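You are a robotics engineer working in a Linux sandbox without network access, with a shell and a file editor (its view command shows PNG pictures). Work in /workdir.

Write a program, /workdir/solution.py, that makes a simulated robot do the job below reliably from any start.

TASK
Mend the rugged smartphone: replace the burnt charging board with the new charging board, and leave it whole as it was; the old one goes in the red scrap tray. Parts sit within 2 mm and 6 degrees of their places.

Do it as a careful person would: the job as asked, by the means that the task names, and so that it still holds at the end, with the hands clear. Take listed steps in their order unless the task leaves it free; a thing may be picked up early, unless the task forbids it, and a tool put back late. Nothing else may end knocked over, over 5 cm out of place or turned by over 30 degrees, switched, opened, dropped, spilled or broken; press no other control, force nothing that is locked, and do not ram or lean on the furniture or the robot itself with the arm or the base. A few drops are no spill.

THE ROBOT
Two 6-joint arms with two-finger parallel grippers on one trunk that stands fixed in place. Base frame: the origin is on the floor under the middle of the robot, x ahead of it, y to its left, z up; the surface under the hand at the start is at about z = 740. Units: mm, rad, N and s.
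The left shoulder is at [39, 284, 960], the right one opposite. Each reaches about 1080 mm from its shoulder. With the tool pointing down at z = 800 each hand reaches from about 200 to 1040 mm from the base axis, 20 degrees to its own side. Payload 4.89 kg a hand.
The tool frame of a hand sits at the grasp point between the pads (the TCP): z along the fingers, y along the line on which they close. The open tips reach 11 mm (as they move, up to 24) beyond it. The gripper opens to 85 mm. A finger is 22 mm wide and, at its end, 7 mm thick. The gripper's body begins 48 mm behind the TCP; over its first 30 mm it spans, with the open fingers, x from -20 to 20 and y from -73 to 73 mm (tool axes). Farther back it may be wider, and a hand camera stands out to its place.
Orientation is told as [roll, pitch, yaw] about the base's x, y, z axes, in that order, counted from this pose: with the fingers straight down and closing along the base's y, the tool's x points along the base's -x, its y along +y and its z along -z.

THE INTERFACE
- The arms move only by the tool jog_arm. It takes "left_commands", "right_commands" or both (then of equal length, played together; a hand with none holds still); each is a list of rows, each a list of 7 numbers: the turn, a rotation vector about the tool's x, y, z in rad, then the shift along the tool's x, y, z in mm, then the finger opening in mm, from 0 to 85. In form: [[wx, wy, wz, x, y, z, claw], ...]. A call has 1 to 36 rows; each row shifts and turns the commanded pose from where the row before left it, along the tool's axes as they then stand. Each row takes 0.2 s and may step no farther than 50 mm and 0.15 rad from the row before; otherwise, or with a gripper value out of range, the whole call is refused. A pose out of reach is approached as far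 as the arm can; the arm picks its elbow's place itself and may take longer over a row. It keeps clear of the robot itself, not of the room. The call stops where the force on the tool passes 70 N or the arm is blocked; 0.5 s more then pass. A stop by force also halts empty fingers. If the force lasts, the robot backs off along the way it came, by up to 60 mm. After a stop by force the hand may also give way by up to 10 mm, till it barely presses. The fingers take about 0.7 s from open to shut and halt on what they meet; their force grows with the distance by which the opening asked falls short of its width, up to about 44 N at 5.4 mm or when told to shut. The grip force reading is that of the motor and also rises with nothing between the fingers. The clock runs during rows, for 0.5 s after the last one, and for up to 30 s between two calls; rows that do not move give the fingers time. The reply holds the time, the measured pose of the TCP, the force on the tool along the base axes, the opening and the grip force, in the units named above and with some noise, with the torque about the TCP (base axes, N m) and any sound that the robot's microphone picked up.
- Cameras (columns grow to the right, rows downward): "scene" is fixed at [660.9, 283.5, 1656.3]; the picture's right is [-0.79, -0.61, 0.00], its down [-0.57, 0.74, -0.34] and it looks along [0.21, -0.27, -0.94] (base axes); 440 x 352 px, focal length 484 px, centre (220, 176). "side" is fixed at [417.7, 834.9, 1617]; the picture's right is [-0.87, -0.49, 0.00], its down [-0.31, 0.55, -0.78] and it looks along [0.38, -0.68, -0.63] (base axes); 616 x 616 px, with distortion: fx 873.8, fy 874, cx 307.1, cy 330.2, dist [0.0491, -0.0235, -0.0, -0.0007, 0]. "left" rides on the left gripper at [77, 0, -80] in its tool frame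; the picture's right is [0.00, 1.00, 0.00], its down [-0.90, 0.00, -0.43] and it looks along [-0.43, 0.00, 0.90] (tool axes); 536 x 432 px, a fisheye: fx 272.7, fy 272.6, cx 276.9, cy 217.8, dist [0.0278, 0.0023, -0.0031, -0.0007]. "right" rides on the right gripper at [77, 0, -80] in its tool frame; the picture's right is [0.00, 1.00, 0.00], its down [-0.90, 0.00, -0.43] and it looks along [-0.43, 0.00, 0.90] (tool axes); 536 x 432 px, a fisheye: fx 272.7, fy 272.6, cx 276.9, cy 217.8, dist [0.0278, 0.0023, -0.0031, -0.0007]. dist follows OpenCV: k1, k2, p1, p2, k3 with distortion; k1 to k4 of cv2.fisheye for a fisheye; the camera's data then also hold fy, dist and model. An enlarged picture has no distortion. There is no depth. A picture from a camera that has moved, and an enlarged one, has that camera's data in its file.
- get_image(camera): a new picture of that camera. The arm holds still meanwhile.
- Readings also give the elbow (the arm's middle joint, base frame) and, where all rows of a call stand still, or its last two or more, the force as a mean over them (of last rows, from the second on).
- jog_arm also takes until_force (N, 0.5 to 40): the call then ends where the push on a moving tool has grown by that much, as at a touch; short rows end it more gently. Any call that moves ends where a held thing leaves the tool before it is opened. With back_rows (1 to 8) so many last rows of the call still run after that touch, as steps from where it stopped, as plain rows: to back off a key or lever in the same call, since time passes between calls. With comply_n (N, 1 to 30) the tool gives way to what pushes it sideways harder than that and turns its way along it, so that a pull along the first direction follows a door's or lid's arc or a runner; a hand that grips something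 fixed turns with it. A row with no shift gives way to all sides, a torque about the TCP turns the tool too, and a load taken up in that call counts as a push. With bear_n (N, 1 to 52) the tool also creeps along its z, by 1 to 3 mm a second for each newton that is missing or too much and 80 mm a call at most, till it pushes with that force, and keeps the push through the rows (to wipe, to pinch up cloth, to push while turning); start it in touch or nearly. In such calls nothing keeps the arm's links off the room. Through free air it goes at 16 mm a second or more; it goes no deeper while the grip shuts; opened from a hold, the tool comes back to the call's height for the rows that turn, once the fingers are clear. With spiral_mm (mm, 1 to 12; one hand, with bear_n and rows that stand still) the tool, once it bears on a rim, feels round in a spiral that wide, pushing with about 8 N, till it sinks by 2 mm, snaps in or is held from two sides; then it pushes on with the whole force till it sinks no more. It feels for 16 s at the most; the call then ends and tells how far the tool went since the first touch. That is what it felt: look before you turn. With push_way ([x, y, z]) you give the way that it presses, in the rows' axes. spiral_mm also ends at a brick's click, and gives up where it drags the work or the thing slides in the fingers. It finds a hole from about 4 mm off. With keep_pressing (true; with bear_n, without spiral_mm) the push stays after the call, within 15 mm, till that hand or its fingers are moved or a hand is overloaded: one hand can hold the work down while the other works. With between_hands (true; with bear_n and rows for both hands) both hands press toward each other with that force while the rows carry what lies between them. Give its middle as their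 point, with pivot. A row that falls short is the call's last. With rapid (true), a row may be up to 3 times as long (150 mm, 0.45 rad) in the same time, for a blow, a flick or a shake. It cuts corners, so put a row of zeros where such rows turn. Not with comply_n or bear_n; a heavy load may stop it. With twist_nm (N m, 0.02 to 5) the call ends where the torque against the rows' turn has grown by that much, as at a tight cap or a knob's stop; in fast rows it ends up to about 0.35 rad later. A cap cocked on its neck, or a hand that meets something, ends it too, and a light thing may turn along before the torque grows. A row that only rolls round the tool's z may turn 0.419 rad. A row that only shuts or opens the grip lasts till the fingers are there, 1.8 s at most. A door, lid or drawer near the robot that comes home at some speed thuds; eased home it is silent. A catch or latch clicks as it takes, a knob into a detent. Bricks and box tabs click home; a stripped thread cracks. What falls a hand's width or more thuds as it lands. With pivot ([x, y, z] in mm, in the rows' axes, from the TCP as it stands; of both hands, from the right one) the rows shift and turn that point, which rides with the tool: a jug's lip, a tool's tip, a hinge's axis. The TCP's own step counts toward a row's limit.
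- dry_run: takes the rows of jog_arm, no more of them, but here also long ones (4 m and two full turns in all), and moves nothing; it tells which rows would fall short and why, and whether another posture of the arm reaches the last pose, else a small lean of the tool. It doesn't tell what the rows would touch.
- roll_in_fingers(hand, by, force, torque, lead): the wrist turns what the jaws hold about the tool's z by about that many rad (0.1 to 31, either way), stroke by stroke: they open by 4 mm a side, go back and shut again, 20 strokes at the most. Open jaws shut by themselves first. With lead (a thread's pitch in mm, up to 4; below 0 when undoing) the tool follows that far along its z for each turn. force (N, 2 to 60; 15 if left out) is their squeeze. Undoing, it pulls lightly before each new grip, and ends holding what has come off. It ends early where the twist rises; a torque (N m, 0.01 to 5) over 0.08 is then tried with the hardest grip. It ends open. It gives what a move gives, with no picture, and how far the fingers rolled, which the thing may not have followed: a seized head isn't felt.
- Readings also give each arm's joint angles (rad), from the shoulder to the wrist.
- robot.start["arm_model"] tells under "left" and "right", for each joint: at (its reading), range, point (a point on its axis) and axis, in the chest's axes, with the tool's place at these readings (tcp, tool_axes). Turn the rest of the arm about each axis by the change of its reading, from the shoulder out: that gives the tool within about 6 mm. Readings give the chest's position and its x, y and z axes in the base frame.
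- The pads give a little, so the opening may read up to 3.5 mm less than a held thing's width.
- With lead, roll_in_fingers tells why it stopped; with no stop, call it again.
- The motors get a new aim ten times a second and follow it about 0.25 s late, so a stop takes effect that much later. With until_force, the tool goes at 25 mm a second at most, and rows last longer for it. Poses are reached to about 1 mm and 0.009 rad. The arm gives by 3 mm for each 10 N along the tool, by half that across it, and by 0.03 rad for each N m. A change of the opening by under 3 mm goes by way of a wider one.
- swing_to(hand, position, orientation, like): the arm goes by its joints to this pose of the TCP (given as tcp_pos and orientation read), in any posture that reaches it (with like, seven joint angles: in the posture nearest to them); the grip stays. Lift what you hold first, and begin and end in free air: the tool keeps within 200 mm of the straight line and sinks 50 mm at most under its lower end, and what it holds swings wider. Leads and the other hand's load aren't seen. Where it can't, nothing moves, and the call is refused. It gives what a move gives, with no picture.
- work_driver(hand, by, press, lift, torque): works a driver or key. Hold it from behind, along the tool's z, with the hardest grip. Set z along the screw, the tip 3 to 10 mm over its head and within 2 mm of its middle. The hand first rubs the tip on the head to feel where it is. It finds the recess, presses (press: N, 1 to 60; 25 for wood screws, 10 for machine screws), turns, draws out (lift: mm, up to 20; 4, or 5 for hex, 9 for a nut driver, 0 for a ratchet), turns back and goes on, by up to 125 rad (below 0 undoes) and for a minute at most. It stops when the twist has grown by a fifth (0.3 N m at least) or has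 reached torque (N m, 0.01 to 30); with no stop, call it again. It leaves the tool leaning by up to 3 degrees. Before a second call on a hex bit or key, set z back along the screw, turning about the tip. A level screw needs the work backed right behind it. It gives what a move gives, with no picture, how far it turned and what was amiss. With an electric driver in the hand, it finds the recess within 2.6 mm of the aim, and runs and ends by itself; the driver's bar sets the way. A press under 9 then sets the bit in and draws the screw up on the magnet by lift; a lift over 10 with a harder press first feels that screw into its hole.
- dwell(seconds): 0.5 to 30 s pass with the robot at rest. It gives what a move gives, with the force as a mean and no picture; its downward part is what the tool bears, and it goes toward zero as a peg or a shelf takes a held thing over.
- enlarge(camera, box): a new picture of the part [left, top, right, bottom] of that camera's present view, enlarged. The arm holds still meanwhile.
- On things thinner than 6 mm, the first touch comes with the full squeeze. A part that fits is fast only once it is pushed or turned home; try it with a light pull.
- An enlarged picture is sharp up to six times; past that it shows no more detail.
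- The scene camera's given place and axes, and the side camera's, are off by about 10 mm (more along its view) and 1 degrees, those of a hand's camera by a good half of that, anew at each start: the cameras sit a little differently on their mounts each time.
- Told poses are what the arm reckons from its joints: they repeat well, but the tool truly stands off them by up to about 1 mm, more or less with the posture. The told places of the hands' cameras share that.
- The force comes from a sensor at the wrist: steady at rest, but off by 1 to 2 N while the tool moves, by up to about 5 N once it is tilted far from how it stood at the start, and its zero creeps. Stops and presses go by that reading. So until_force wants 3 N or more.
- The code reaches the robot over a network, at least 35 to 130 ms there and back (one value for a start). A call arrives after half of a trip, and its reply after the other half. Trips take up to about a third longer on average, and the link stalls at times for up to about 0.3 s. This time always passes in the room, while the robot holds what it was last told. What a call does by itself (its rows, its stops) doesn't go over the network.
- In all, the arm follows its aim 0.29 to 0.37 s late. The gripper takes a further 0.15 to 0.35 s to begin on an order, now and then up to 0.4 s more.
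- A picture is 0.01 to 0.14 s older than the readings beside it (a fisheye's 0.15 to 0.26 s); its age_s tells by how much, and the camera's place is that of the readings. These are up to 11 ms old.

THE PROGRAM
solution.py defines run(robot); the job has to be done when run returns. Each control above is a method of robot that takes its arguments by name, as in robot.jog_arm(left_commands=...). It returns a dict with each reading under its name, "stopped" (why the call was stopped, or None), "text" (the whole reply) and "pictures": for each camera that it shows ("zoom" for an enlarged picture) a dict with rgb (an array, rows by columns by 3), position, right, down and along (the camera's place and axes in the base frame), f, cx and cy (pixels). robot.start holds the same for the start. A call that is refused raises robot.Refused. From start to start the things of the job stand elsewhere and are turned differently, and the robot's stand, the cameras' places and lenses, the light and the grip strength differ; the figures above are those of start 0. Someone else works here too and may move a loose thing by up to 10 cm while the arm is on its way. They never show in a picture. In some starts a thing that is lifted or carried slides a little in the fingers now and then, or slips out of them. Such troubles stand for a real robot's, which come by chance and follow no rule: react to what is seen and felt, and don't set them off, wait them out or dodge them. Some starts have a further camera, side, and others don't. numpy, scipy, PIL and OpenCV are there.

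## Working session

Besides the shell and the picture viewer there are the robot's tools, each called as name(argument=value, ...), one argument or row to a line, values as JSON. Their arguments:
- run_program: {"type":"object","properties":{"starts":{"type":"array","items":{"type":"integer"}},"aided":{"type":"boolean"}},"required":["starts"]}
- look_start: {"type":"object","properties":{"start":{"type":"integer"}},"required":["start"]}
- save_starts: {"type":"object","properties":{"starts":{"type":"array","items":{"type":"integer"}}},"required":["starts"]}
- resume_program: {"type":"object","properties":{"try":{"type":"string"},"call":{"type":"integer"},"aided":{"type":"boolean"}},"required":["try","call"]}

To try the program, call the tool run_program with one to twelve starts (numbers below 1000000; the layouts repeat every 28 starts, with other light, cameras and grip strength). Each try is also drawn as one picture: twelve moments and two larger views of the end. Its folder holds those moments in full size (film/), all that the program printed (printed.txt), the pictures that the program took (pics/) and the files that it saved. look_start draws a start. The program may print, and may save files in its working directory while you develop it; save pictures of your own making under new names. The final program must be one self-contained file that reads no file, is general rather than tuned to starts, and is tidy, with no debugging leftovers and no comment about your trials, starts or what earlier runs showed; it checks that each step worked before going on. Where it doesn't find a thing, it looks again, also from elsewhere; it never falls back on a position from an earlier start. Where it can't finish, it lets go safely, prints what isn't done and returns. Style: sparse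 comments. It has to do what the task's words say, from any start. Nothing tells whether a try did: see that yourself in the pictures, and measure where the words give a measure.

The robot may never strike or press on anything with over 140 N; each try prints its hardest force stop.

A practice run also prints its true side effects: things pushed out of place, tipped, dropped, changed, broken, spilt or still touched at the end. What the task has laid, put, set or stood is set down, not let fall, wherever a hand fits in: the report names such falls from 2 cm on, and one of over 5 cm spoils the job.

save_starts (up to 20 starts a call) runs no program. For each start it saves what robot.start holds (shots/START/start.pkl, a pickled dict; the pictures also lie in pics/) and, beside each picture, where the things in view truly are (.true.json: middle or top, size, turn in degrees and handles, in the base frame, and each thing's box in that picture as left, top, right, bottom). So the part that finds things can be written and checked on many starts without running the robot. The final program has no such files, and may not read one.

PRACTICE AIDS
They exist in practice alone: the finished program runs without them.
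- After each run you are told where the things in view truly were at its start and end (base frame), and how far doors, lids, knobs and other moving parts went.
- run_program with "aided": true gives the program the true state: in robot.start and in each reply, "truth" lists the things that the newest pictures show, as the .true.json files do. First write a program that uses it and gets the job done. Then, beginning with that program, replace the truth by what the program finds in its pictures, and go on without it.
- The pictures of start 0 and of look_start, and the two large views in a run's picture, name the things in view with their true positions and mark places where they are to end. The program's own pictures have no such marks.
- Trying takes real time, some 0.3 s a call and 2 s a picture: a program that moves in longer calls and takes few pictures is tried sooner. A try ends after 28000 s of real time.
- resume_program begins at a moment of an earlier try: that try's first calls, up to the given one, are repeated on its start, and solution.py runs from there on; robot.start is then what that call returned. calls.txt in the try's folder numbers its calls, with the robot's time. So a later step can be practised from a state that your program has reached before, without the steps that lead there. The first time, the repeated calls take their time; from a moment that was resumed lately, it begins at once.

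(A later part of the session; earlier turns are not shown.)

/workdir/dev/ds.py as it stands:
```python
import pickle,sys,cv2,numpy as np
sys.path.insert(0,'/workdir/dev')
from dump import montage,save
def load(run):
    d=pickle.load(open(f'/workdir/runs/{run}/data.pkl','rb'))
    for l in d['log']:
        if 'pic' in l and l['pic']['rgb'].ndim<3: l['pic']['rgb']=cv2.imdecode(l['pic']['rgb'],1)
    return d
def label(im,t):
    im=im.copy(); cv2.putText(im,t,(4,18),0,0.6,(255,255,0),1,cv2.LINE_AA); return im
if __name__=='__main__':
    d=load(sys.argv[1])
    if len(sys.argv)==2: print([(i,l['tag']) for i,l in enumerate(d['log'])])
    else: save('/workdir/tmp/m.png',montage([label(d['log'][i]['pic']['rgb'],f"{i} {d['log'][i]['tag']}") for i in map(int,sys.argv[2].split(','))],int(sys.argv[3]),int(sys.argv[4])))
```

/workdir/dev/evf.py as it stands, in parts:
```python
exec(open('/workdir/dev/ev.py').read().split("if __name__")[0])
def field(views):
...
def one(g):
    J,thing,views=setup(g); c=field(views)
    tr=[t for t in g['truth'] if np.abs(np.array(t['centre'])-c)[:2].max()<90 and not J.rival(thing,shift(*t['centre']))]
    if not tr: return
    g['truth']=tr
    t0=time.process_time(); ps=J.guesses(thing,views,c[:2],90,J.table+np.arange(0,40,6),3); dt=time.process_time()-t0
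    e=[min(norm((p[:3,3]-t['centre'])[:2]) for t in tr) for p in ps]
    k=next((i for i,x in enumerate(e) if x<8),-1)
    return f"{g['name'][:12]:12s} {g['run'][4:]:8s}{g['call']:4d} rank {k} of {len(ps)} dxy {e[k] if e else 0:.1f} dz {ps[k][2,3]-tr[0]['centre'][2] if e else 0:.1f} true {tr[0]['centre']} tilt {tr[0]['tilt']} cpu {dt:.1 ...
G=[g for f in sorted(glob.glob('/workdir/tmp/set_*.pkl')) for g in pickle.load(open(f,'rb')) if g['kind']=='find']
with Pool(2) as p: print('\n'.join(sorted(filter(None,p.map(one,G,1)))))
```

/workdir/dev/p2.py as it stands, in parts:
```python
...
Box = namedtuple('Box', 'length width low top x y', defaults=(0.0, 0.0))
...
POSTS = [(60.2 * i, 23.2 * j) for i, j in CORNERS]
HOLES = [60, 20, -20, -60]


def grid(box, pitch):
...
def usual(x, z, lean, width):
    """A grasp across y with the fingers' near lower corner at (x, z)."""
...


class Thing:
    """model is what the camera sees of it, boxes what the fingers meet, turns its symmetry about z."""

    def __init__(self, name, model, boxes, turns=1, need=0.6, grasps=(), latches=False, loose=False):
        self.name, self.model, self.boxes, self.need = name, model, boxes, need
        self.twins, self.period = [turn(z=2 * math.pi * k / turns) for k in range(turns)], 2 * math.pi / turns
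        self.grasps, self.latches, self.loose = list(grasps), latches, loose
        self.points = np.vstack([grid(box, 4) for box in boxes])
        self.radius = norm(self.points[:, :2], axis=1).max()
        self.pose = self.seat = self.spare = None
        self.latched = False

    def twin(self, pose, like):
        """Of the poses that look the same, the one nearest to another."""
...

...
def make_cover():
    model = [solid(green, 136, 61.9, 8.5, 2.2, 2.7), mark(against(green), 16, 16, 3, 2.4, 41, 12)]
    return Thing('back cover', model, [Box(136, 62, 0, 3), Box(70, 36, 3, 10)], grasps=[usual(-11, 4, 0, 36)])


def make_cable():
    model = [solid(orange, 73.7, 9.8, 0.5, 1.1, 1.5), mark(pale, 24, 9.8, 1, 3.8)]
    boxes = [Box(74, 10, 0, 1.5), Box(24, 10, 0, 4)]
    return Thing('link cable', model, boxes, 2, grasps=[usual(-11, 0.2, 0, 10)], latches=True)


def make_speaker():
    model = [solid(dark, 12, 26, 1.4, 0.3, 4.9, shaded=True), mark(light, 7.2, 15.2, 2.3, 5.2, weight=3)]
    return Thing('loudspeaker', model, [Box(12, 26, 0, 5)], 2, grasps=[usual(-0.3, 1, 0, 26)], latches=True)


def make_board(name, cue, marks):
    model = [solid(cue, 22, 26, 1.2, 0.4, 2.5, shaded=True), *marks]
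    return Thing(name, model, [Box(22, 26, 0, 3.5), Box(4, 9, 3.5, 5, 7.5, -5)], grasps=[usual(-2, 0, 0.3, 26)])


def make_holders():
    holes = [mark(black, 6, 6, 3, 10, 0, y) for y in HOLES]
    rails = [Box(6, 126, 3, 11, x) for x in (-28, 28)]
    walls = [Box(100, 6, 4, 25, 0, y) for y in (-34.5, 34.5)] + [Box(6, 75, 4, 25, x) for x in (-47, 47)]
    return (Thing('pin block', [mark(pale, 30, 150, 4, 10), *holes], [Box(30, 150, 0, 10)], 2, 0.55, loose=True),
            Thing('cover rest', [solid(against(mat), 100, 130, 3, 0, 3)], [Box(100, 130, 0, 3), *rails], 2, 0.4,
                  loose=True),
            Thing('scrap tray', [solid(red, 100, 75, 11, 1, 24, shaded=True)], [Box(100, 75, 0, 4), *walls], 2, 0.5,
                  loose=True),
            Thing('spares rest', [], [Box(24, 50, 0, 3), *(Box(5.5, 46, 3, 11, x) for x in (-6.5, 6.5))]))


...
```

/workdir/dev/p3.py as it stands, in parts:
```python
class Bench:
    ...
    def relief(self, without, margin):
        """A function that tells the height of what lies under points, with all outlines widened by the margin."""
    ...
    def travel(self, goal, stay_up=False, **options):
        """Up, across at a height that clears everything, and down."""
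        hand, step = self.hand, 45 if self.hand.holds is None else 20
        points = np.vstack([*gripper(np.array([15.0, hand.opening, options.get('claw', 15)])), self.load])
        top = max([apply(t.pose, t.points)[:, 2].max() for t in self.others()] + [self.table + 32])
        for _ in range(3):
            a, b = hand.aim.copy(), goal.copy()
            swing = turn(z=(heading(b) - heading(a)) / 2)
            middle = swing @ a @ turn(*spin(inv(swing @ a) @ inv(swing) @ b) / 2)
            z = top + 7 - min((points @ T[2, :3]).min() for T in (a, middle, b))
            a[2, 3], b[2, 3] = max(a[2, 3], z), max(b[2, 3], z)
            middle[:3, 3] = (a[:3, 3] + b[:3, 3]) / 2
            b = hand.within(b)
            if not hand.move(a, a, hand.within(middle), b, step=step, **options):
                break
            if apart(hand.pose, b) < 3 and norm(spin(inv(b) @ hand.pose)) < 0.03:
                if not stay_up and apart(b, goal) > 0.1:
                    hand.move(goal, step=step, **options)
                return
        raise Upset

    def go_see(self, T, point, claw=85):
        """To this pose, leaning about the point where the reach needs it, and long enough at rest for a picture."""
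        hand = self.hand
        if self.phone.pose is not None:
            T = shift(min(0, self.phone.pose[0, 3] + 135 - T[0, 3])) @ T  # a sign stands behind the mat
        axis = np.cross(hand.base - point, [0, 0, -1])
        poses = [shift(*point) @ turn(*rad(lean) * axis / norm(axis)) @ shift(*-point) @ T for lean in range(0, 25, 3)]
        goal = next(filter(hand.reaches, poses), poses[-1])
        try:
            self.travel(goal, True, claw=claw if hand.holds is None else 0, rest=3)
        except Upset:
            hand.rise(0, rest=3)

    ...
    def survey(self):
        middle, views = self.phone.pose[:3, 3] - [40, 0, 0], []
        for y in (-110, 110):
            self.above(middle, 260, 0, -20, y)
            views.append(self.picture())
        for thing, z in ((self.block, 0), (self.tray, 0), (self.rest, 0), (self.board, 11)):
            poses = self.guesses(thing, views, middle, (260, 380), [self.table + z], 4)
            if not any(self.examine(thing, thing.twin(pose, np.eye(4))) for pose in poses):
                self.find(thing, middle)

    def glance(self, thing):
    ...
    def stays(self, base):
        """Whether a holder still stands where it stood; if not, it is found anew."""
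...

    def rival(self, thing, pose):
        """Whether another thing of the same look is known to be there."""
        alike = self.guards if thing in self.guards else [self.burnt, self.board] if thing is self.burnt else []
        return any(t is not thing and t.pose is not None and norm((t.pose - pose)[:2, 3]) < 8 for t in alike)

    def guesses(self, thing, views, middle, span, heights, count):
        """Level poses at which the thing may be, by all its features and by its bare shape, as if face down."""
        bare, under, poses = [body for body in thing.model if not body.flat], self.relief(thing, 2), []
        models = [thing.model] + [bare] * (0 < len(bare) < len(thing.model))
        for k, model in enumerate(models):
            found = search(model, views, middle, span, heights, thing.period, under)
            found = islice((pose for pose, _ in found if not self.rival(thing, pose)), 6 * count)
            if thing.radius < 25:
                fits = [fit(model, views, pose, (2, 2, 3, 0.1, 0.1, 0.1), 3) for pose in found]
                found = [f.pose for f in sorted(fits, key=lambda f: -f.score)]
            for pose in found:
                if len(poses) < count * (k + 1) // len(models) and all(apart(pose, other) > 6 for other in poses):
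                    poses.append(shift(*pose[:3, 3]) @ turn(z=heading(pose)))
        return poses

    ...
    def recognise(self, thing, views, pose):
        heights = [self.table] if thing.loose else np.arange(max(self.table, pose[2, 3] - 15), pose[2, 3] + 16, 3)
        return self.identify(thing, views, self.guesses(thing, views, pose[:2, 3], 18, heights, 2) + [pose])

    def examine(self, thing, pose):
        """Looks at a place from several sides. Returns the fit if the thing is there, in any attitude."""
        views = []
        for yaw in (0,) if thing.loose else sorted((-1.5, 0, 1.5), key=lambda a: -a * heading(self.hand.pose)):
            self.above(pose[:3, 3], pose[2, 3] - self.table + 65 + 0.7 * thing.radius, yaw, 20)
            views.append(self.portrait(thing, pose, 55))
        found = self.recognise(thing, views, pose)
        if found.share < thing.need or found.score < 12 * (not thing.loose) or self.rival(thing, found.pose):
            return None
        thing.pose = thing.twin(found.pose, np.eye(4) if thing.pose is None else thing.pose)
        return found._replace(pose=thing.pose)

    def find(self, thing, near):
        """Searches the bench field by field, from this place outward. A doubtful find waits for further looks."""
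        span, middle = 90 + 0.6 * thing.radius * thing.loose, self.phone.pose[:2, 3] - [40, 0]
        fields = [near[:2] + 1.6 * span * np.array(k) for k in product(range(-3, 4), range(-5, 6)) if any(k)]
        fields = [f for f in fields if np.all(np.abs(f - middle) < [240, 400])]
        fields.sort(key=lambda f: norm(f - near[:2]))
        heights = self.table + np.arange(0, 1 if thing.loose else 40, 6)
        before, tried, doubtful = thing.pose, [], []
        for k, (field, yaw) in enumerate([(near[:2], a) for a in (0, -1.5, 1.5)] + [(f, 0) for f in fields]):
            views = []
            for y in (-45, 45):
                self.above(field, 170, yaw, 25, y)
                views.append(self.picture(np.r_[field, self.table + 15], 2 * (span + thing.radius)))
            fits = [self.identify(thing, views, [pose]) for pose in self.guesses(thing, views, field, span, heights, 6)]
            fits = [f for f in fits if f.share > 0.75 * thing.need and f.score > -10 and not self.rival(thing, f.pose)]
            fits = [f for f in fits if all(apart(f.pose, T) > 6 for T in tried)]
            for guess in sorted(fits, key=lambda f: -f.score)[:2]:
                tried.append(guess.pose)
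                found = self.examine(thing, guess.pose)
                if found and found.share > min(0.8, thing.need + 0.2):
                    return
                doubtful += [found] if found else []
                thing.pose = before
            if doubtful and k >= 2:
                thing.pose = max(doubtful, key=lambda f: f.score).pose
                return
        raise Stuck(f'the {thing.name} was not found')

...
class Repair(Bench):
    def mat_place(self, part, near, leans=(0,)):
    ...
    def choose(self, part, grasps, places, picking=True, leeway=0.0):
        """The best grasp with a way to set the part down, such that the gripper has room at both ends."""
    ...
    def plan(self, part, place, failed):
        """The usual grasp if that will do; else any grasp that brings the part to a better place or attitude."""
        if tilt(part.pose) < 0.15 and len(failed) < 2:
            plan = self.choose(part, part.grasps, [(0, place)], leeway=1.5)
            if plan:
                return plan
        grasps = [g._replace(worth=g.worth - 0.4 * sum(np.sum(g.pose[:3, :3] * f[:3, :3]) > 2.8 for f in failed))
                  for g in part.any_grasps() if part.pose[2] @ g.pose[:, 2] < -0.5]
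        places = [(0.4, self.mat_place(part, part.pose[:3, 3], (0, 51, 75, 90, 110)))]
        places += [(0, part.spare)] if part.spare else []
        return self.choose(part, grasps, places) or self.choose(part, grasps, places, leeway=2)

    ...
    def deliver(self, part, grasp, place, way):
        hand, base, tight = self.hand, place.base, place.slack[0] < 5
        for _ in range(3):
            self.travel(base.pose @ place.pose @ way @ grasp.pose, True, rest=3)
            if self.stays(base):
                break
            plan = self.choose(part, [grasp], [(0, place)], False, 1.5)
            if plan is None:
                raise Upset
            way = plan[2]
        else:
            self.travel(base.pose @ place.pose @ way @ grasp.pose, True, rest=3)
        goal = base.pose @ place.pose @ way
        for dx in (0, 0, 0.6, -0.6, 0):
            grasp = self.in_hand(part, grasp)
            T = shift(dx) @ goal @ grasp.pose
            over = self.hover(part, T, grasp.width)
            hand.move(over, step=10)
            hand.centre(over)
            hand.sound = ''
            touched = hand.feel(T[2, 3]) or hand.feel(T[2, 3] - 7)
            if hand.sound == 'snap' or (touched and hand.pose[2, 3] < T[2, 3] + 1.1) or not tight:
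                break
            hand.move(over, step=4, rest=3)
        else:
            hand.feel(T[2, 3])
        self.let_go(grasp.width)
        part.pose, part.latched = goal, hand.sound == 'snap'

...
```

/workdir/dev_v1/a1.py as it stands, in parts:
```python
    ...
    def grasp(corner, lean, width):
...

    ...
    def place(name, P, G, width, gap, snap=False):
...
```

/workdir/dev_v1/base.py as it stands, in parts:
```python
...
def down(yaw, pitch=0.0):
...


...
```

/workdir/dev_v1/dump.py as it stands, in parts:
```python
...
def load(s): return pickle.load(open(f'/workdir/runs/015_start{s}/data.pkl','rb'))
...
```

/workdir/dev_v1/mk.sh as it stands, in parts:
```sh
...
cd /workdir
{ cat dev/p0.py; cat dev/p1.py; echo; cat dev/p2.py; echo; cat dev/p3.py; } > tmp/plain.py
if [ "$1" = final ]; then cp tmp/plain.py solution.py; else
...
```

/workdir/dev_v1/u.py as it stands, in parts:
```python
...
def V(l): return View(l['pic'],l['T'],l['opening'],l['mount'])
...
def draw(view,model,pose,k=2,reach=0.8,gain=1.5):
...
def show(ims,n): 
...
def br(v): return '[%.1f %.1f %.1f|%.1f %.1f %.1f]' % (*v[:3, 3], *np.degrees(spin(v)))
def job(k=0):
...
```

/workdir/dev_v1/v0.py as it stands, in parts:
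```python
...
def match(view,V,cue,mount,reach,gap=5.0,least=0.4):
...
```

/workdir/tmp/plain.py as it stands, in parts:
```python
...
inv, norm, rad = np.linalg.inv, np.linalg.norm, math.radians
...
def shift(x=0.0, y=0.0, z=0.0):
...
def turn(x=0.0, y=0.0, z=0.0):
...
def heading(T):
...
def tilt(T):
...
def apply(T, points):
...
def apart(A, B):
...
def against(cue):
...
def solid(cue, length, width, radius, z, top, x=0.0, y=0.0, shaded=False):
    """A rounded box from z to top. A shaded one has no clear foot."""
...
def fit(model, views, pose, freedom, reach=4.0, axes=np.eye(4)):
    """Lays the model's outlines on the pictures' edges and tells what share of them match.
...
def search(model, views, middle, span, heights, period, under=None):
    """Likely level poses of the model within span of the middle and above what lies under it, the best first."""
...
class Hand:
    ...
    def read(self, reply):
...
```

```bash
cd /workdir && export OMP_NUM_THREADS=1 && python3 - <<'E'
import sys; sys.path.insert(0,'dev')
from u import *
j=job(7)
ims=[]
for run,calls in (('028_start23',(119,121)),('028_start18',(98,100)),('028_start5',(83,85))):
  d=load(run)
  for l in d['log']:
    c=int(l['tag'].split()[0])
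    if c in calls and 'pin' in l['tag']:
        v=V(l); p=l['poses']['pin block']; f=fit(j.block.model,[v],p,(4,4,.3,0,0,.04),8); print(run,l['tag'],br(p),br(f.pose),f.share,f.score)
        ims.append(cv2.resize(draw(v,j.block.model,p,1,gain=1.0),(560,560)))
show(ims,3)
E
for s in 23 18 5; do grep -B1 "glance pin block False" runs/028_start$s/notes.txt | grep fit; done
```

```text
028_start23 119 glance pin block [872.0 -90.6 739.2|0.0 0.0 0.1] [871.8 -90.5 739.4|0.0 0.0 -0.0] 0.5344827586206896 28.607149569226678
028_start23 121 examine pin block [872.0 -90.6 739.2|0.0 0.0 0.1] [872.0 -90.7 739.2|0.0 0.0 0.0] 0.5747126436781609 32.035485318032094
028_start18 98 glance pin block [772.3 -90.9 738.5|0.0 0.0 0.1] [772.4 -90.5 738.1|0.0 0.0 0.1] 0.42528735632183906 4.1016120019471165
028_start18 100 examine pin block [772.3 -90.9 738.5|0.0 0.0 0.1] [772.2 -90.9 738.4|0.0 0.0 -0.0] 0.6666666666666666 48.20437892040072
028_start5 83 glance pin block [872.2 -90.3 739.2|0.0 0.0 -0.0] [872.1 -90.4 739.0|0.0 0.0 -0.0] 0.5459770114942529 29.648486696179713
028_start5 85 examine pin block [872.2 -90.3 739.2|0.0 0.0 -0.0] [872.0 -90.1 739.1|0.0 0.0 -0.0] 0.7471264367816092 54.434357135032485
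 119  227.9  398        fit F([871.8 -90.5 739.4|0 0 -0] sh0.53 sc29)
 123  234.6  410        fit F([871.9 -90.6 739.4|0 0 0] sh0.53 sc29)
 127  241.3  421        fit F([871.7 -90.7 739.2|0 0 -0] sh0.54 sc29)
  98  178.9  307        fit F([772.4 -90.5 738.1|0 0 0] sh0.43 sc4)
 102  184.5  317        fit F([772.4 -90.4 738.1|0 0 0] sh0.41 sc6)
 106  190.1  326        fit F([772.6 -90.7 738.1|0 0 0] sh0.41 sc5)
  83  151.8  274        fit F([872.1 -90.4 739.0|0 0 -0] sh0.55 sc30)
```

View /workdir/tmp/m.png

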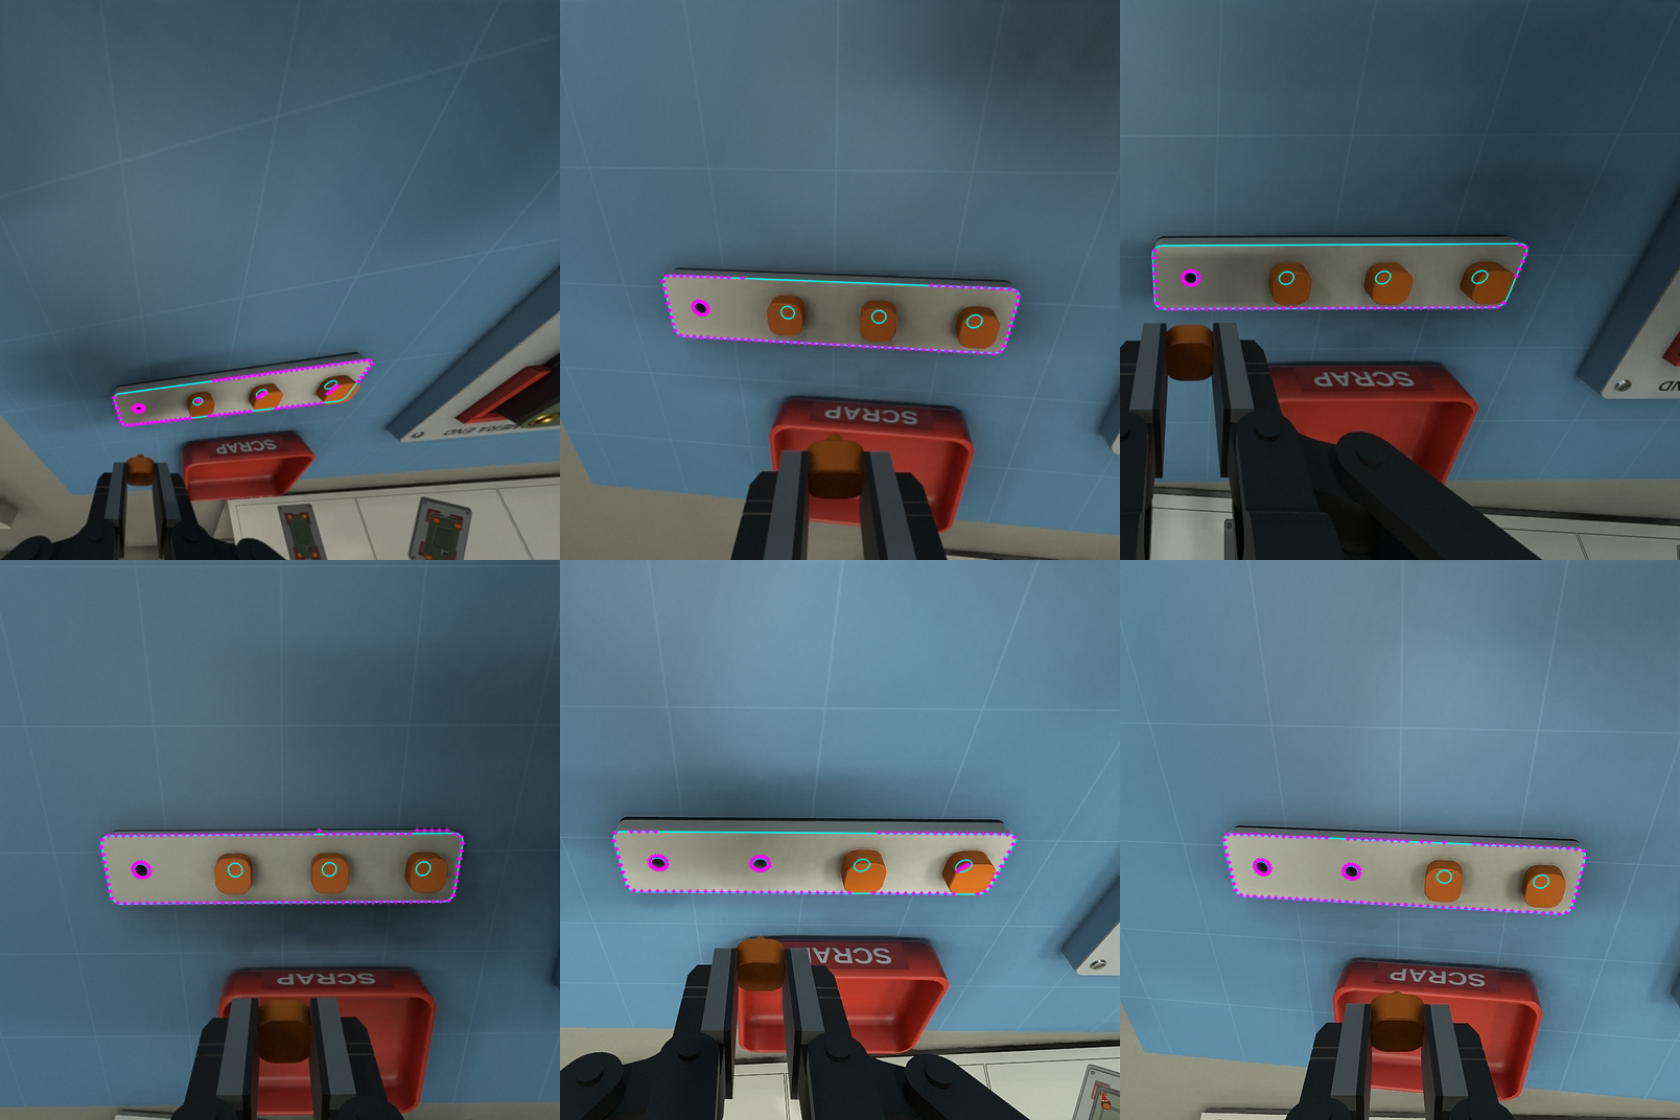

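```bash
cd /workdir && export OMP_NUM_THREADS=1 && cat > tmp/b.py <<'E'
import sys,glob; sys.path.insert(0,'dev')
from u import *
j=job(7)
holes=j.block.model[1:]
M={'top':j.block.model,'sil0':[solid(against(mat),30,150,4,0,10),*holes],'sil1':[solid(against(mat),30,150,4,1,9.7),*holes]}
for run in sorted(glob.glob('runs/028_*')):
  d=load(run[5:]); out={k:[] for k in M}; err={k:[] for k in M}
  for l in d['log']:
    if 'pin block' in l['tag'] and l['poses'].get('pin block') is not None:
        v=V(l); p=l['poses']['pin block']
        for k,m in M.items():
            f=fit(m,[v],shift(1,-2)@p,(4,4,.3,0,0,.04),8); out[k].append(f.share); err[k].append((f.pose-p)[:3,3])
  print(run[9:], ' | '.join('%s min %.2f first %.2f err %s max %.1f'%(k,min(out[k]),out[k][0],np.mean(err[k],0).round(1),np.abs(err[k]).max()) for k in M))
E
python3 tmp/b.py
```

```text
start1 top min 0.67 first 0.97 err [ 0. -0. -0.] max 0.4 | sil0 min 0.39 first 0.67 err [ 0.1 -0.  -0.1] max 0.5 | sil1 min 0.39 first 0.58 err [0.1 0.  0.1] max 0.5
start10 top min 0.56 first 0.94 err [-0.1 -0.1 -0. ] max 0.4 | sil0 min 0.59 first 0.86 err [ 0.1 -0.1 -0.1] max 0.4 | sil1 min 0.64 first 0.87 err [ 0.6  0.  -0.1] max 1.0
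start12 top min 0.55 first 0.85 err [ 0. -0.  0.] max 0.5 | sil0 min 0.52 first 0.74 err [ 0.6  0.  -0.1] max 1.4 | sil1 min 0.65 first 0.82 err [ 1.1  0.2 -0.4] max 1.7
start14 top min 0.63 first 0.97 err [-0.  0. -0.] max 0.2 | sil0 min 0.50 first 0.66 err [ 0.3  0.  -0.1] max 0.8 | sil1 min 0.55 first 0.57 err [0.4 0.1 0. ] max 0.5
start16 top min 0.59 first 0.91 err [ 0.   0.2 -0. ] max 0.3 | sil0 min 0.46 first 0.70 err [ 0.2  0.2 -0.1] max 0.3 | sil1 min 0.53 first 0.68 err [ 0.5  0.1 -0.1] max 1.5
start18 top min 0.40 first 0.88 err [ 0.1  0.1 -0.1] max 0.5 | sil0 min 0.41 first 0.67 err [ 0.4  0.1 -0.2] max 0.9 | sil1 min 0.67 first 0.85 err [ 0.5  0.2 -0.2] max 0.7
start2 top min 0.70 first 0.84 err [ 0.   0.1 -0. ] max 0.3 | sil0 min 0.64 first 0.65 err [ 0.1  0.1 -0.1] max 0.3 | sil1 min 0.64 first 0.64 err [-0.3  0.   0.4] max 0.6
start23 top min 0.53 first 0.85 err [-0.1  0.1  0. ] max 0.3 | sil0 min 0.49 first 0.76 err [0.  0.1 0. ] max 0.4 | sil1 min 0.61 first 0.87 err [0.4 0.1 0. ] max 0.8
start4 top min 0.69 first 0.90 err [-0.  0. -0.] max 0.2 | sil0 min 0.57 first 0.69 err [ 0.1 -0.  -0.1] max 0.3 | sil1 min 0.60 first 0.68 err [ 0.  -0.   0.2] max 0.4
start5 top min 0.55 first 0.86 err [ 0.   0.1 -0. ] max 0.4 | sil0 min 0.52 first 0.68 err [ 0.2  0.1 -0.1] max 0.5 | sil1 min 0.55 first 0.82 err [ 0.5  0.1 -0.1] max 1.0
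start6 top min 0.63 first 0.95 err [-0.  -0.  -0.1] max 0.4 | sil0 min 0.66 first 0.83 err [ 0.2 -0.  -0.2] max 0.6 | sil1 min 0.68 first 0.84 err [ 0.3  0.  -0. ] max 0.9
start8 top min 0.70 first 0.98 err [-0.1 -0.  -0. ] max 0.6 | sil0 min 0.70 first 0.95 err [-0.  -0.  -0.1] max 0.5 | sil1 min 0.68 first 0.95 err [-0.4  0.   0.4] max 0.7
```

```bash
cd /workdir && export OMP_NUM_THREADS=1 && python3 dev/mkset.py 028_ 2>&1 | tr '\n' ' '; for r in runs/025_* runs/028_*; do grep -h "< identify" $r/notes.txt | grep -B0 "cpu [3-9]\.\|cpu [1-9][0-9]" ; done | grep -v "pin block\|tray\|cover rest" | python3 -c "
import sys,re,collections
R=collections.defaultdict(list)
for l in sys.stdin:
    m=re.search(r'identify (.*?) F\(.* sh([\d.]+) sc(-?\d+)\)\s+(?:(!*)err \[(.*?)\])?',l)
    n=m.group(1).rstrip(' 1234'); e=max(abs(float(x)) for x in m.group(5).split(',')) if m.group(5) else 99
    R[n,e<4].append((int(m.group(3)),float(m.group(2))))
for k in sorted(R):
    v=sorted(R[k]); print(k,len(v), v[:14] if k[1] else v[-14:])
"
```

```text
028_start1 14 028_start10 8 028_start12 11 028_start14 33 028_start16 6 028_start18 21 028_start2 14 028_start23 14 028_start4 1 028_start5 12 028_start6 42 028_start8 12 Traceback (most recent call last):
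  File "<string>", line 6, in <module>
    n=m.group(1).rstrip(' 1234'); e=max(abs(float(x)) for x in m.group(5).split(',')) if m.group(5) else 99
      ^^^^^^^
AttributeError: 'NoneType' object has no attribute 'group'
```

```bash
cd /workdir && export OMP_NUM_THREADS=1 && cat > dev/sc.py <<'E'
import sys,re,collections,glob
R=collections.defaultdict(list)
for f in [f for a in sys.argv[1:] for f in glob.glob(f'/workdir/runs/{a}*/notes.txt')]:
  L=open(f).read().split('\n')
  for l,nx in zip(L,L[1:]):
    m=re.search(r'identify (.*?) F\(.* sh([\d.]+) sc(-?\d+)\)\s+(?:(!*)err \[(.*?)\])?',l)
    if not m or '< examine' not in nx: continue
    n=m.group(1).rstrip(' 1234'); e=max(abs(float(x)) for x in m.group(5).split(',')) if m.group(5) else 99
    R[n,e<4].append((int(m.group(3)),float(m.group(2))))
for k in sorted(R):
    v=sorted(R[k]); print(k,len(v), v[:12] if k[1] else v[-12:])
E
python3 dev/sc.py 028_ 027_; echo; python3 dev/sc.py 025_ | grep "guard\|cover\|cable"
```

```text
('back cover', True) 1 [(176, 0.82)]
('burnt charging board', False) 26 [(11, 0.59), (13, 0.53), (15, 0.6), (17, 0.52), (17, 0.55), (19, 0.62), (20, 0.56), (25, 0.54), (35, 0.57), (35, 0.59), (61, 0.71), (92, 0.83)]
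('burnt charging board', True) 33 [(44, 1.0), (48, 0.95), (58, 1.0), (63, 0.99), (107, 0.82), (114, 0.89), (118, 0.88), (120, 0.86), (121, 0.91), (123, 0.92), (126, 0.88), (130, 0.92)]
('corner guard', True) 13 [(66, 0.98), (67, 1.0), (68, 0.99), (74, 1.0), (74, 1.0), (75, 1.0), (76, 0.99), (78, 0.99), (79, 0.99), (79, 1.0), (79, 1.0), (82, 1.0)]
('cover rest', True) 15 [(65, 0.96), (66, 0.97), (66, 0.99), (67, 0.98), (67, 0.98), (67, 0.98), (67, 0.98), (67, 1.0), (68, 0.98), (68, 0.99), (68, 1.0), (68, 1.0)]
('loudspeaker', True) 9 [(183, 0.9), (202, 0.92), (206, 0.93), (209, 0.99), (218, 0.92), (219, 0.98), (228, 0.95), (229, 0.92), (230, 0.99)]
('new charging board', False) 9 [(-42, 0.0), (-41, 0.18), (-36, 0.2), (-34, 0.26), (-31, 0.22), (-31, 0.26), (-27, 0.26), (-23, 0.32), (19, 0.65)]
('new charging board', True) 46 [(25, 0.69), (29, 0.6), (40, 0.72), (48, 0.98), (49, 0.74), (50, 0.93), (56, 0.74), (56, 0.96), (57, 1.0), (60, 1.0), (64, 0.86), (70, 0.97)]
('pin block', True) 25 [(31, 0.57), (32, 0.57), (32, 0.57), (47, 0.63), (47, 0.66), (48, 0.63), (48, 0.78), (49, 0.76), (53, 0.68), (53, 0.82), (54, 0.7), (54, 0.74)]
('scrap tray', True) 15 [(32, 0.9), (34, 0.88), (38, 0.94), (38, 0.94), (39, 0.94), (39, 0.96), (39, 0.96), (39, 0.99), (40, 0.94), (40, 0.95), (40, 0.97), (41, 0.96)]

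('back cover', True) 27 [(110, 0.77), (133, 0.78), (151, 0.87), (157, 0.88), (168, 0.79), (180, 0.86), (197, 0.92), (199, 0.92), (200, 0.97), (205, 0.94), (210, 0.94), (211, 0.95)]
('corner guard', False) 1 [(-52, 0.0)]
('corner guard', True) 46 [(50, 0.91), (52, 0.86), (56, 0.89), (58, 0.87), (59, 0.84), (59, 0.95), (60, 0.93), (61, 0.88), (62, 0.87), (62, 0.89), (63, 0.91), (64, 0.87)]
('cover rest', True) 12 [(66, 0.97), (67, 0.97), (67, 0.97), (67, 0.98), (67, 0.99), (67, 1.0), (68, 0.99), (68, 0.99), (68, 0.99), (68, 1.0), (68, 1.0), (69, 0.98)]
('link cable', True) 27 [(107, 0.74), (108, 0.68), (111, 0.7), (111, 0.78), (119, 0.74), (123, 0.74), (125, 0.76), (129, 0.76), (132, 0.85), (139, 0.85), (153, 0.9), (159, 0.88)]
```

```bash
cd /workdir && export OMP_NUM_THREADS=1 && grep "< examine  F\|> nudge\|< pick\|x " runs/028_start6/notes.txt | tail -22 | cut -c1-200
```

```text
  22   49.0   76  < examine  F([871.3 -141.3 739.1|0 0 -0] sh0.93 sc76) [871.3 -141.3 739.1|0 0 -0] err [-0.7, -1.3, -0.9] true [872.0, -140.0, 745.0] yaw 0.0 tilt 0 (mine -0 0) 
  24   52.4   82  < examine  F([669.3 -71.9 739.2|0 0 55] sh0.98 sc45) [669.3 -71.9 739.2|0 0 55] err [-0.7, -0.9, 0.0] true [670.0, -71.0, 744.0] yaw 145.0 tilt None (mine 55 0) 
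  26   56.4   89  < examine  F([796.7 293.8 738.9|0 0 -0] sh1.00 sc68) [796.7 293.8 738.9|0 0 -0] err [-0.3, -1.2, -0.6] true [797.0, 295.0, 745.0] yaw 0.0 tilt 0 (mine -0 0) 
  32   74.0  159  < examine  F([779.7 -72.9 750.5|2 1 -36] sh0.99 sc77) [779.7 -72.9 750.5|2 1 -36] err [-0.2, -1.0, -0.0] true [780.0, -72.0, 753.0] yaw -36.0 tilt 0 (mine -36 2) cpu 8.5
  39   94.7  183    < pick  G([-2.8 0.0 27.5|0 -12 0] w15 1.00)  
  60  122.2  220    < pick  G([-3.3 0.0 28.0|0 -20 0] w15 1.00)  
  83  153.4  261    < pick  G([-4.1 0.0 27.2|0 -22 0] w15 1.00)  
 107  186.1  302    < pick  G([-7.1 0.0 27.6|0 -28 0] w15 1.00)  
 125  213.6  338    < pick  G([-0.5 0.0 27.8|0 0 0] w36 1.00)  
 146  244.5  377    < pick  G([0.2 0.0 24.9|0 0 0] w10 1.00)  
 165  272.8  413    < pick  G([10.8 0.0 25.5|0 0 0] w26 1.00)  
 181  296.1  440    < pick  G([1.5 0.0 26.5|0 -17 0] w26 1.00)  
 183  300.7  444      x deliver Upset()
 257  560.8  974      < examine  F([637.7 -118.9 771.8|64 -123 25] sh0.62 sc19) [637.7 -118.9 771.8|64 -123 25] !!err [-84.4, -84.3, 19.0] true [721.0, -36.0, 751.0] yaw 54.0 tilt 90 (mine 55 136) cpu
 268  589.4 1001    < pick    
 405 1085.4 1697      < examine  F([1023.7 -29.0 748.4|39 48 93] sh0.71 sc61) [1023.7 -29.0 748.4|39 48 93] !!err [304.7, 7.4, -1.1] true [721.0, -36.0, 751.0] yaw 54.0 tilt 90 (mine 102 54) cpu 7.5
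 411 1103.3 1721      < examine  F([1026.3 -47.8 749.4|38 47 93] sh0.83 sc92) [1026.3 -47.8 749.4|38 47 93] !!err [307.2, -11.3, -0.1] true [721.0, -36.0, 751.0] yaw 54.0 tilt 90 (mine 101 53) cpu 7.5
 413 1115.8 1732    > nudge burnt charging board 2
 413 1115.8 1732      x nudge Stuck('the fingers cannot get at the burnt charging board')
 413 1115.8 1732    x bring Stuck('the fingers cannot get at the burnt charging board')
```

```bash
cd /workdir && export OMP_NUM_THREADS=1 && python3 - <<'E'
s=open('dev/p3.py').read()
def rep(a,b):
    global s
    assert s.count(a)==1,a
    s=s.replace(a,b)
rep("""            if not any(self.examine(thing, thing.twin(pose, np.eye(4))) for pose in poses):
                self.find(thing, middle)
""","""            fits = (self.examine(thing, thing.twin(pose, np.eye(4))) for pose in poses)
            if not any(found and found.share > 0.6 for found in fits):
                self.find(thing, middle)
""")
rep("""    def rival(self, thing, pose):
        \"\"\"Whether another thing of the same look is known to be there.\"\"\"
        alike = self.guards if thing in self.guards else [self.burnt, self.board] if thing is self.burnt else []
        return any(t is not thing and t.pose is not None and norm((t.pose - pose)[:2, 3]) < 8 for t in alike)
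""","""    def rival(self, thing, pose):
        \"\"\"Whether something else of the same look is there: another part, or a drawing on the leaflet.\"\"\"
        alike = self.guards if thing in self.guards else [self.burnt, self.board] if thing is self.burnt else []
        return pose[0, 3] > self.phone.pose[0, 3] + LEAFLET or any(
            t is not thing and t.pose is not None and norm((t.pose - pose)[:2, 3]) < 8 for t in alike)
""")
rep("""            T = shift(min(0, self.phone.pose[0, 3] + 135 - T[0, 3])) @ T  # a sign stands behind the mat
""","""            T = shift(min(0, self.phone.pose[0, 3] + LEAFLET - 40 - T[0, 3])) @ T
""")
rep("""        \"\"\"Level poses at which the thing may be, by all its features and by its bare shape, as if face down.\"\"\"
        bare, under, poses = [body for body in thing.model if not body.flat], self.relief(thing, 2), []
        models = [thing.model] + [bare] * (0 < len(bare) < len(thing.model))
        for k, model in enumerate(models):
""","""        \"\"\"Level poses at which the thing may be: face up, face down or on edge.\"\"\"
        under, poses, models = self.relief(thing, 2), [], [thing.model, *thing.askew]
        for k, model in enumerate(models):
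""")
rep("""                if len(poses) < count * (k + 1) // len(models) and all(apart(pose, other) > 6 for other in poses):
""","""                if len(poses) < count * (k + 1) / len(models) and all(apart(pose, other) > 6 for other in poses):
""")
rep("""self.guesses(thing, views, pose[:2, 3], 18, heights, 2) + [pose])""","""self.guesses(thing, views, pose[:2, 3], 18, heights, 3) + [pose])""")
rep("""        if found.share < thing.need or found.score < 12 * (not thing.loose) or self.rival(thing, found.pose):
            return None
        thing.pose = thing.twin(found.pose, np.eye(4) if thing.pose is None else thing.pose)
        return found._replace(pose=thing.pose)
""","""        if found.share < thing.need or found.score < 28 * (not thing.loose) or self.rival(thing, found.pose):
            return None
        thing.pose = thing.twin(self.levelled(thing, found.pose), np.eye(4) if thing.pose is None else thing.pose)
        return found._replace(pose=thing.pose)

    def levelled(self, thing, pose):
        \"\"\"A part that seems to lie flat on a flat surface outside the phone is taken to do just that.\"\"\"
        floor = self.relief(thing, -1)(apply(pose, thing.points))
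        level = shift(*pose[:2, 3], floor.max() - thing.points[:, 2].min()) @ turn(z=heading(pose))
        flat = np.ptp(floor) < 0.5 and floor.max() < self.table + 16 and not thing.loose
        return level if flat and tilt(pose) < 0.15 and apart(level, pose) < 2.5 else pose
""")
rep("""self.guesses(thing, views, field, span, heights, 6)]""","""self.guesses(thing, views, field, span, heights, 8)]""")
rep("""        places = [(0.4, self.mat_place(part, part.pose[:3, 3], (0, 51, 75, 90, 110)))]
""","""        leans = (0, 51, 90, 110) if part in self.guards else (0, 51, 75, 90)
        places = [(0.4, self.mat_place(part, part.pose[:3, 3], leans))]
""")
rep("""        for _ in range(3):
            self.travel(base.pose @ place.pose @ way @ grasp.pose, True, rest=3)
            if self.stays(base):
                break
            plan = self.choose(part, [grasp], [(0, place)], False, 1.5)
            if plan is None:
                raise Upset
            way = plan[2]
        else:
            self.travel(base.pose @ place.pose @ way @ grasp.pose, True, rest=3)
""","""        self.travel(base.pose @ place.pose @ way @ grasp.pose, True, rest=3)
        if not self.stays(base):
            plan = self.choose(part, [grasp], [(0, place)], False, 1.5)
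            if plan is None:
                raise Upset
            way = plan[2]
            self.travel(base.pose @ place.pose @ way @ grasp.pose, True, rest=3)
""")
open('dev/p3.py','w').write(s)

s=open('dev/p2.py').read()
rep("""HOLES = [60, 20, -20, -60]
""","""HOLES = [60, 20, -20, -60]
LEAFLET = 175  # how far behind the phone's middle the free bench ends
""")
rep("""    \"\"\"model is what the camera sees of it, boxes what the fingers meet, turns its symmetry about z.\"\"\"

    def __init__(self, name, model, boxes, turns=1, need=0.6, grasps=(), latches=False, loose=False):
        self.name, self.model, self.boxes, self.need = name, model, boxes, need
""","""    \"\"\"model is what the camera sees of it, askew what it sees once it has fallen, boxes what the fingers meet.

    turns is its symmetry about z, need the share of its outline that has to match.\"\"\"

    def __init__(self, name, model, boxes, turns=1, need=0.6, grasps=(), askew=(), latches=False, loose=False):
        self.name, self.model, self.askew, self.boxes, self.need = name, model, askew, boxes, need
""")
rep("""    return Thing('back cover', model, [Box(136, 62, 0, 3), Box(70, 36, 3, 10)], grasps=[usual(-11, 4, 0, 36)])
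""","""    boxes = [Box(136, 62, 0, 3), Box(70, 36, 3, 10)]
    return Thing('back cover', model, boxes, grasps=[usual(-11, 4, 0, 36)], askew=[model[:1]])
""")
rep("""grasps=[usual(-11, 0.2, 0, 10)], latches=True)""","""grasps=[usual(-11, 0.2, 0, 10)], askew=[model[:1]], latches=True)""")
rep("""    return Thing('loudspeaker', model, [Box(12, 26, 0, 5)], 2, grasps=[usual(-0.3, 1, 0, 26)], latches=True)
""","""    boxes, askew = [Box(12, 26, 0, 5)], [model[:1], [solid(dark, 5, 26, 1, 8, 8)]]
    return Thing('loudspeaker', model, boxes, 2, grasps=[usual(-0.3, 1, 0, 26)], askew=askew, latches=True)
""")
rep("""    return Thing(name, model, [Box(22, 26, 0, 3.5), Box(4, 9, 3.5, 5, 7.5, -5)], grasps=[usual(-2, 0, 0.3, 26)])
""","""    boxes, askew = [Box(22, 26, 0, 3.5), Box(4, 9, 3.5, 5, 7.5, -5)], [model[:1], [solid(cue, 4, 25, 1, 11, 11)]]
    return Thing(name, model, boxes, grasps=[usual(-2, 0, 0.3, 26)], askew=askew)
""")
rep("""[Box(30, 150, 0, 10)], 2, 0.55, loose=True)""","""[Box(30, 150, 0, 10)], 2, 0.4, loose=True)""")
open('dev/p2.py','w').write(s)
E
sed -i 's/J.table+np.arange(0,40,6),3)/J.table+np.arange(0,40,6),8)/; s#tmp/set_\*.pkl#tmp/set_'"'"'+sys.argv[1]+'"'"'*.pkl#' dev/evf.py; tail -3 dev/evf.py; time python3 dev/evf.py 028 | cut -c1-140
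```

```text
    return f"{g['name'][:12]:12s} {g['run'][4:]:8s}{g['call']:4d} rank {k} of {len(ps)} dxy {e[k] if e else 0:.1f} dz {ps[k][2,3]-tr[0]['centre'][2] if e else 0:.1f} true {tr[0]['centre']} tilt {tr[0]['tilt']} cpu {dt:.1f}"
G=[g for f in sorted(glob.glob('/workdir/tmp/set_'+sys.argv[1]+'*.pkl')) for g in pickle.load(open(f,'rb')) if g['kind']=='find']
with Pool(2) as p: print('\n'.join(sorted(filter(None,p.map(one,G,1)))))
burnt chargi start1   212 rank 0 of 8 dxy 0.5 dz -2.2 true [834.0, 29.0, 742.0] tilt 0 cpu 6.3
burnt chargi start10  180 rank 0 of 8 dxy 0.2 dz -1.9 true [790.0, 99.0, 764.0] tilt 8 cpu 6.3
burnt chargi start12  196 rank 0 of 8 dxy 1.0 dz -0.6 true [852.0, 2.0, 756.0] tilt 0 cpu 6.0
burnt chargi start12  232 rank 0 of 8 dxy 1.0 dz -2.7 true [811.0, -24.0, 745.0] tilt 13 cpu 6.2
burnt chargi start12  251 rank 0 of 8 dxy 0.3 dz -0.1 true [769.0, -51.0, 742.0] tilt 176 cpu 6.5
burnt chargi start12  270 rank 0 of 8 dxy 0.5 dz -0.7 true [746.0, -25.0, 742.0] tilt 0 cpu 6.4
burnt chargi start18  214 rank 0 of 8 dxy 1.1 dz -1.8 true [688.0, 100.0, 762.0] tilt 0 cpu 6.4
burnt chargi start23  228 rank 0 of 8 dxy 0.1 dz -2.6 true [872.0, 16.0, 742.0] tilt 0 cpu 6.3
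burnt chargi start5   230 rank 3 of 8 dxy 1.0 dz -1.2 true [827.0, 12.0, 745.0] tilt 157 cpu 6.5
burnt chargi start5   250 rank 3 of 8 dxy 0.2 dz -0.6 true [818.0, 8.0, 747.0] tilt 175 cpu 6.6
burnt chargi start6   185 rank -1 of 8 dxy 109.5 dz 16.9 true [721.0, -36.0, 751.0] tilt 90 cpu 5.8
burnt chargi start6   201 rank -1 of 8 dxy 57.4 dz -9.1 true [721.0, -36.0, 751.0] tilt 90 cpu 5.9
burnt chargi start6   211 rank -1 of 8 dxy 75.5 dz 10.6 true [721.0, -36.0, 751.0] tilt 90 cpu 5.7
burnt chargi start6   276 rank 0 of 8 dxy 6.1 dz -5.0 true [721.0, -36.0, 751.0] tilt 90 cpu 5.6
burnt chargi start6   292 rank -1 of 8 dxy 29.7 dz 25.4 true [721.0, -36.0, 751.0] tilt 90 cpu 5.2
burnt chargi start6   308 rank 2 of 8 dxy 6.2 dz -11.3 true [721.0, -36.0, 751.0] tilt 90 cpu 5.2
burnt chargi start6   329 rank -1 of 8 dxy 195.4 dz -3.9 true [721.0, -36.0, 751.0] tilt 90 cpu 5.3
burnt chargi start6   339 rank -1 of 8 dxy 59.5 dz -20.3 true [721.0, -36.0, 751.0] tilt 90 cpu 5.2
burnt chargi start6   365 rank -1 of 8 dxy 152.7 dz 9.4 true [721.0, -36.0, 751.0] tilt 90 cpu 6.6
corner guard start14  568 rank 0 of 7 dxy 0.9 dz -2.6 true [790.0, 87.0, 780.0] tilt 0 cpu 0.9
corner guard start2    61 rank 0 of 8 dxy 0.4 dz -2.4 true [871.0, -19.0, 751.0] tilt 0 cpu 1.1
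loudspeaker  start14  186 rank 0 of 8 dxy 1.1 dz -3.5 true [784.0, 100.0, 768.0] tilt 0 cpu 3.8
loudspeaker  start18  179 rank 0 of 8 dxy 0.3 dz -2.9 true [694.0, 119.0, 769.0] tilt 15 cpu 4.0
loudspeaker  start2   263 rank 0 of 8 dxy 0.3 dz -4.1 true [817.0, 52.0, 743.0] tilt 0 cpu 3.9
loudspeaker  start2   280 rank 0 of 8 dxy 0.5 dz -3.6 true [773.0, 82.0, 743.0] tilt 0 cpu 4.0
loudspeaker  start2   321 rank 0 of 8 dxy 0.5 dz -2.9 true [788.0, 33.0, 743.0] tilt 0 cpu 3.8
loudspeaker  start23  383 rank 0 of 8 dxy 0.9 dz -3.9 true [834.0, 0.0, 743.0] tilt 0 cpu 4.0
loudspeaker  start5   188 rank 0 of 8 dxy 0.3 dz -3.6 true [783.0, 100.0, 768.0] tilt 0 cpu 3.9
loudspeaker  start5   356 rank 0 of 8 dxy 1.0 dz -3.8 true [783.0, 100.0, 768.0] tilt 0 cpu 4.0
new charging start10  224 rank 0 of 8 dxy 0.7 dz -1.9 true [656.0, 34.0, 753.0] tilt 0 cpu 4.5
new charging start10  242 rank 0 of 8 dxy 0.8 dz -0.6 true [718.0, 63.0, 742.0] tilt 0 cpu 4.4
new charging start14  254 rank 3 of 8 dxy 0.7 dz -0.2 true [809.0, 16.0, 745.0] tilt 160 cpu 4.5
new charging start14  275 rank 2 of 8 dxy 1.6 dz -2.7 true [807.0, -20.0, 744.0] tilt 166 cpu 4.9
new charging start14  312 rank 3 of 8 dxy 7.1 dz -6.1 true [768.0, -8.0, 751.0] tilt 90 cpu 4.8
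new charging start14  328 rank 3 of 8 dxy 7.0 dz -3.1 true [768.0, -8.0, 751.0] tilt 90 cpu 4.5
new charging start14  332 rank 3 of 8 dxy 6.5 dz -2.9 true [768.0, -8.0, 751.0] tilt 90 cpu 5.1
new charging start14  362 rank 5 of 8 dxy 1.5 dz -1.5 true [768.0, -8.0, 751.0] tilt 90 cpu 4.6
new charging start14  378 rank 3 of 8 dxy 7.9 dz 1.9 true [768.0, -8.0, 751.0] tilt 90 cpu 4.8
new charging start14  382 rank 3 of 8 dxy 7.2 dz 1.4 true [768.0, -8.0, 751.0] tilt 90 cpu 4.7
new charging start14  407 rank 0 of 8 dxy 0.5 dz -1.1 true [765.0, -8.0, 742.0] tilt 0 cpu 4.7
new charging start14  426 rank 0 of 4 dxy 0.9 dz -1.6 true [734.0, -45.0, 742.0] tilt 0 cpu 4.6
new charging start14  445 rank 0 of 8 dxy 0.6 dz -1.2 true [734.0, -45.0, 742.0] tilt 0 cpu 4.9
new charging start16  224 rank 0 of 8 dxy 0.9 dz -2.0 true [767.0, 48.0, 756.0] tilt 0 cpu 4.7
new charging start18  259 rank 0 of 8 dxy 0.7 dz -0.8 true [645.0, 12.0, 742.0] tilt 176 cpu 5.0
new charging start18  279 rank 0 of 8 dxy 0.8 dz -1.6 true [635.0, 13.0, 742.0] tilt 176 cpu 4.8
new charging start18  307 rank 3 of 8 dxy 1.2 dz -2.8 true [671.0, 24.0, 742.0] tilt 176 cpu 4.8
new charging start18  419 rank 3 of 8 dxy 0.7 dz -2.1 true [700.0, -73.0, 742.0] tilt 176 cpu 4.9
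new charging start2   218 rank 0 of 8 dxy 0.7 dz -2.1 true [713.0, 36.0, 753.0] tilt 0 cpu 4.7
new charging start8   207 rank 0 of 8 dxy 0.8 dz -3.0 true [727.0, 7.0, 753.0] tilt 0 cpu 4.8
new charging start8   224 rank 0 of 8 dxy 0.8 dz -3.8 true [734.0, 98.0, 756.0] tilt 0 cpu 4.8
new charging start8   312 rank 0 of 8 dxy 1.0 dz -0.1 true [721.0, 60.0, 742.0] tilt 0 cpu 4.7
real	2m10.936s
user	4m13.226s
sys	0m0.538s
```

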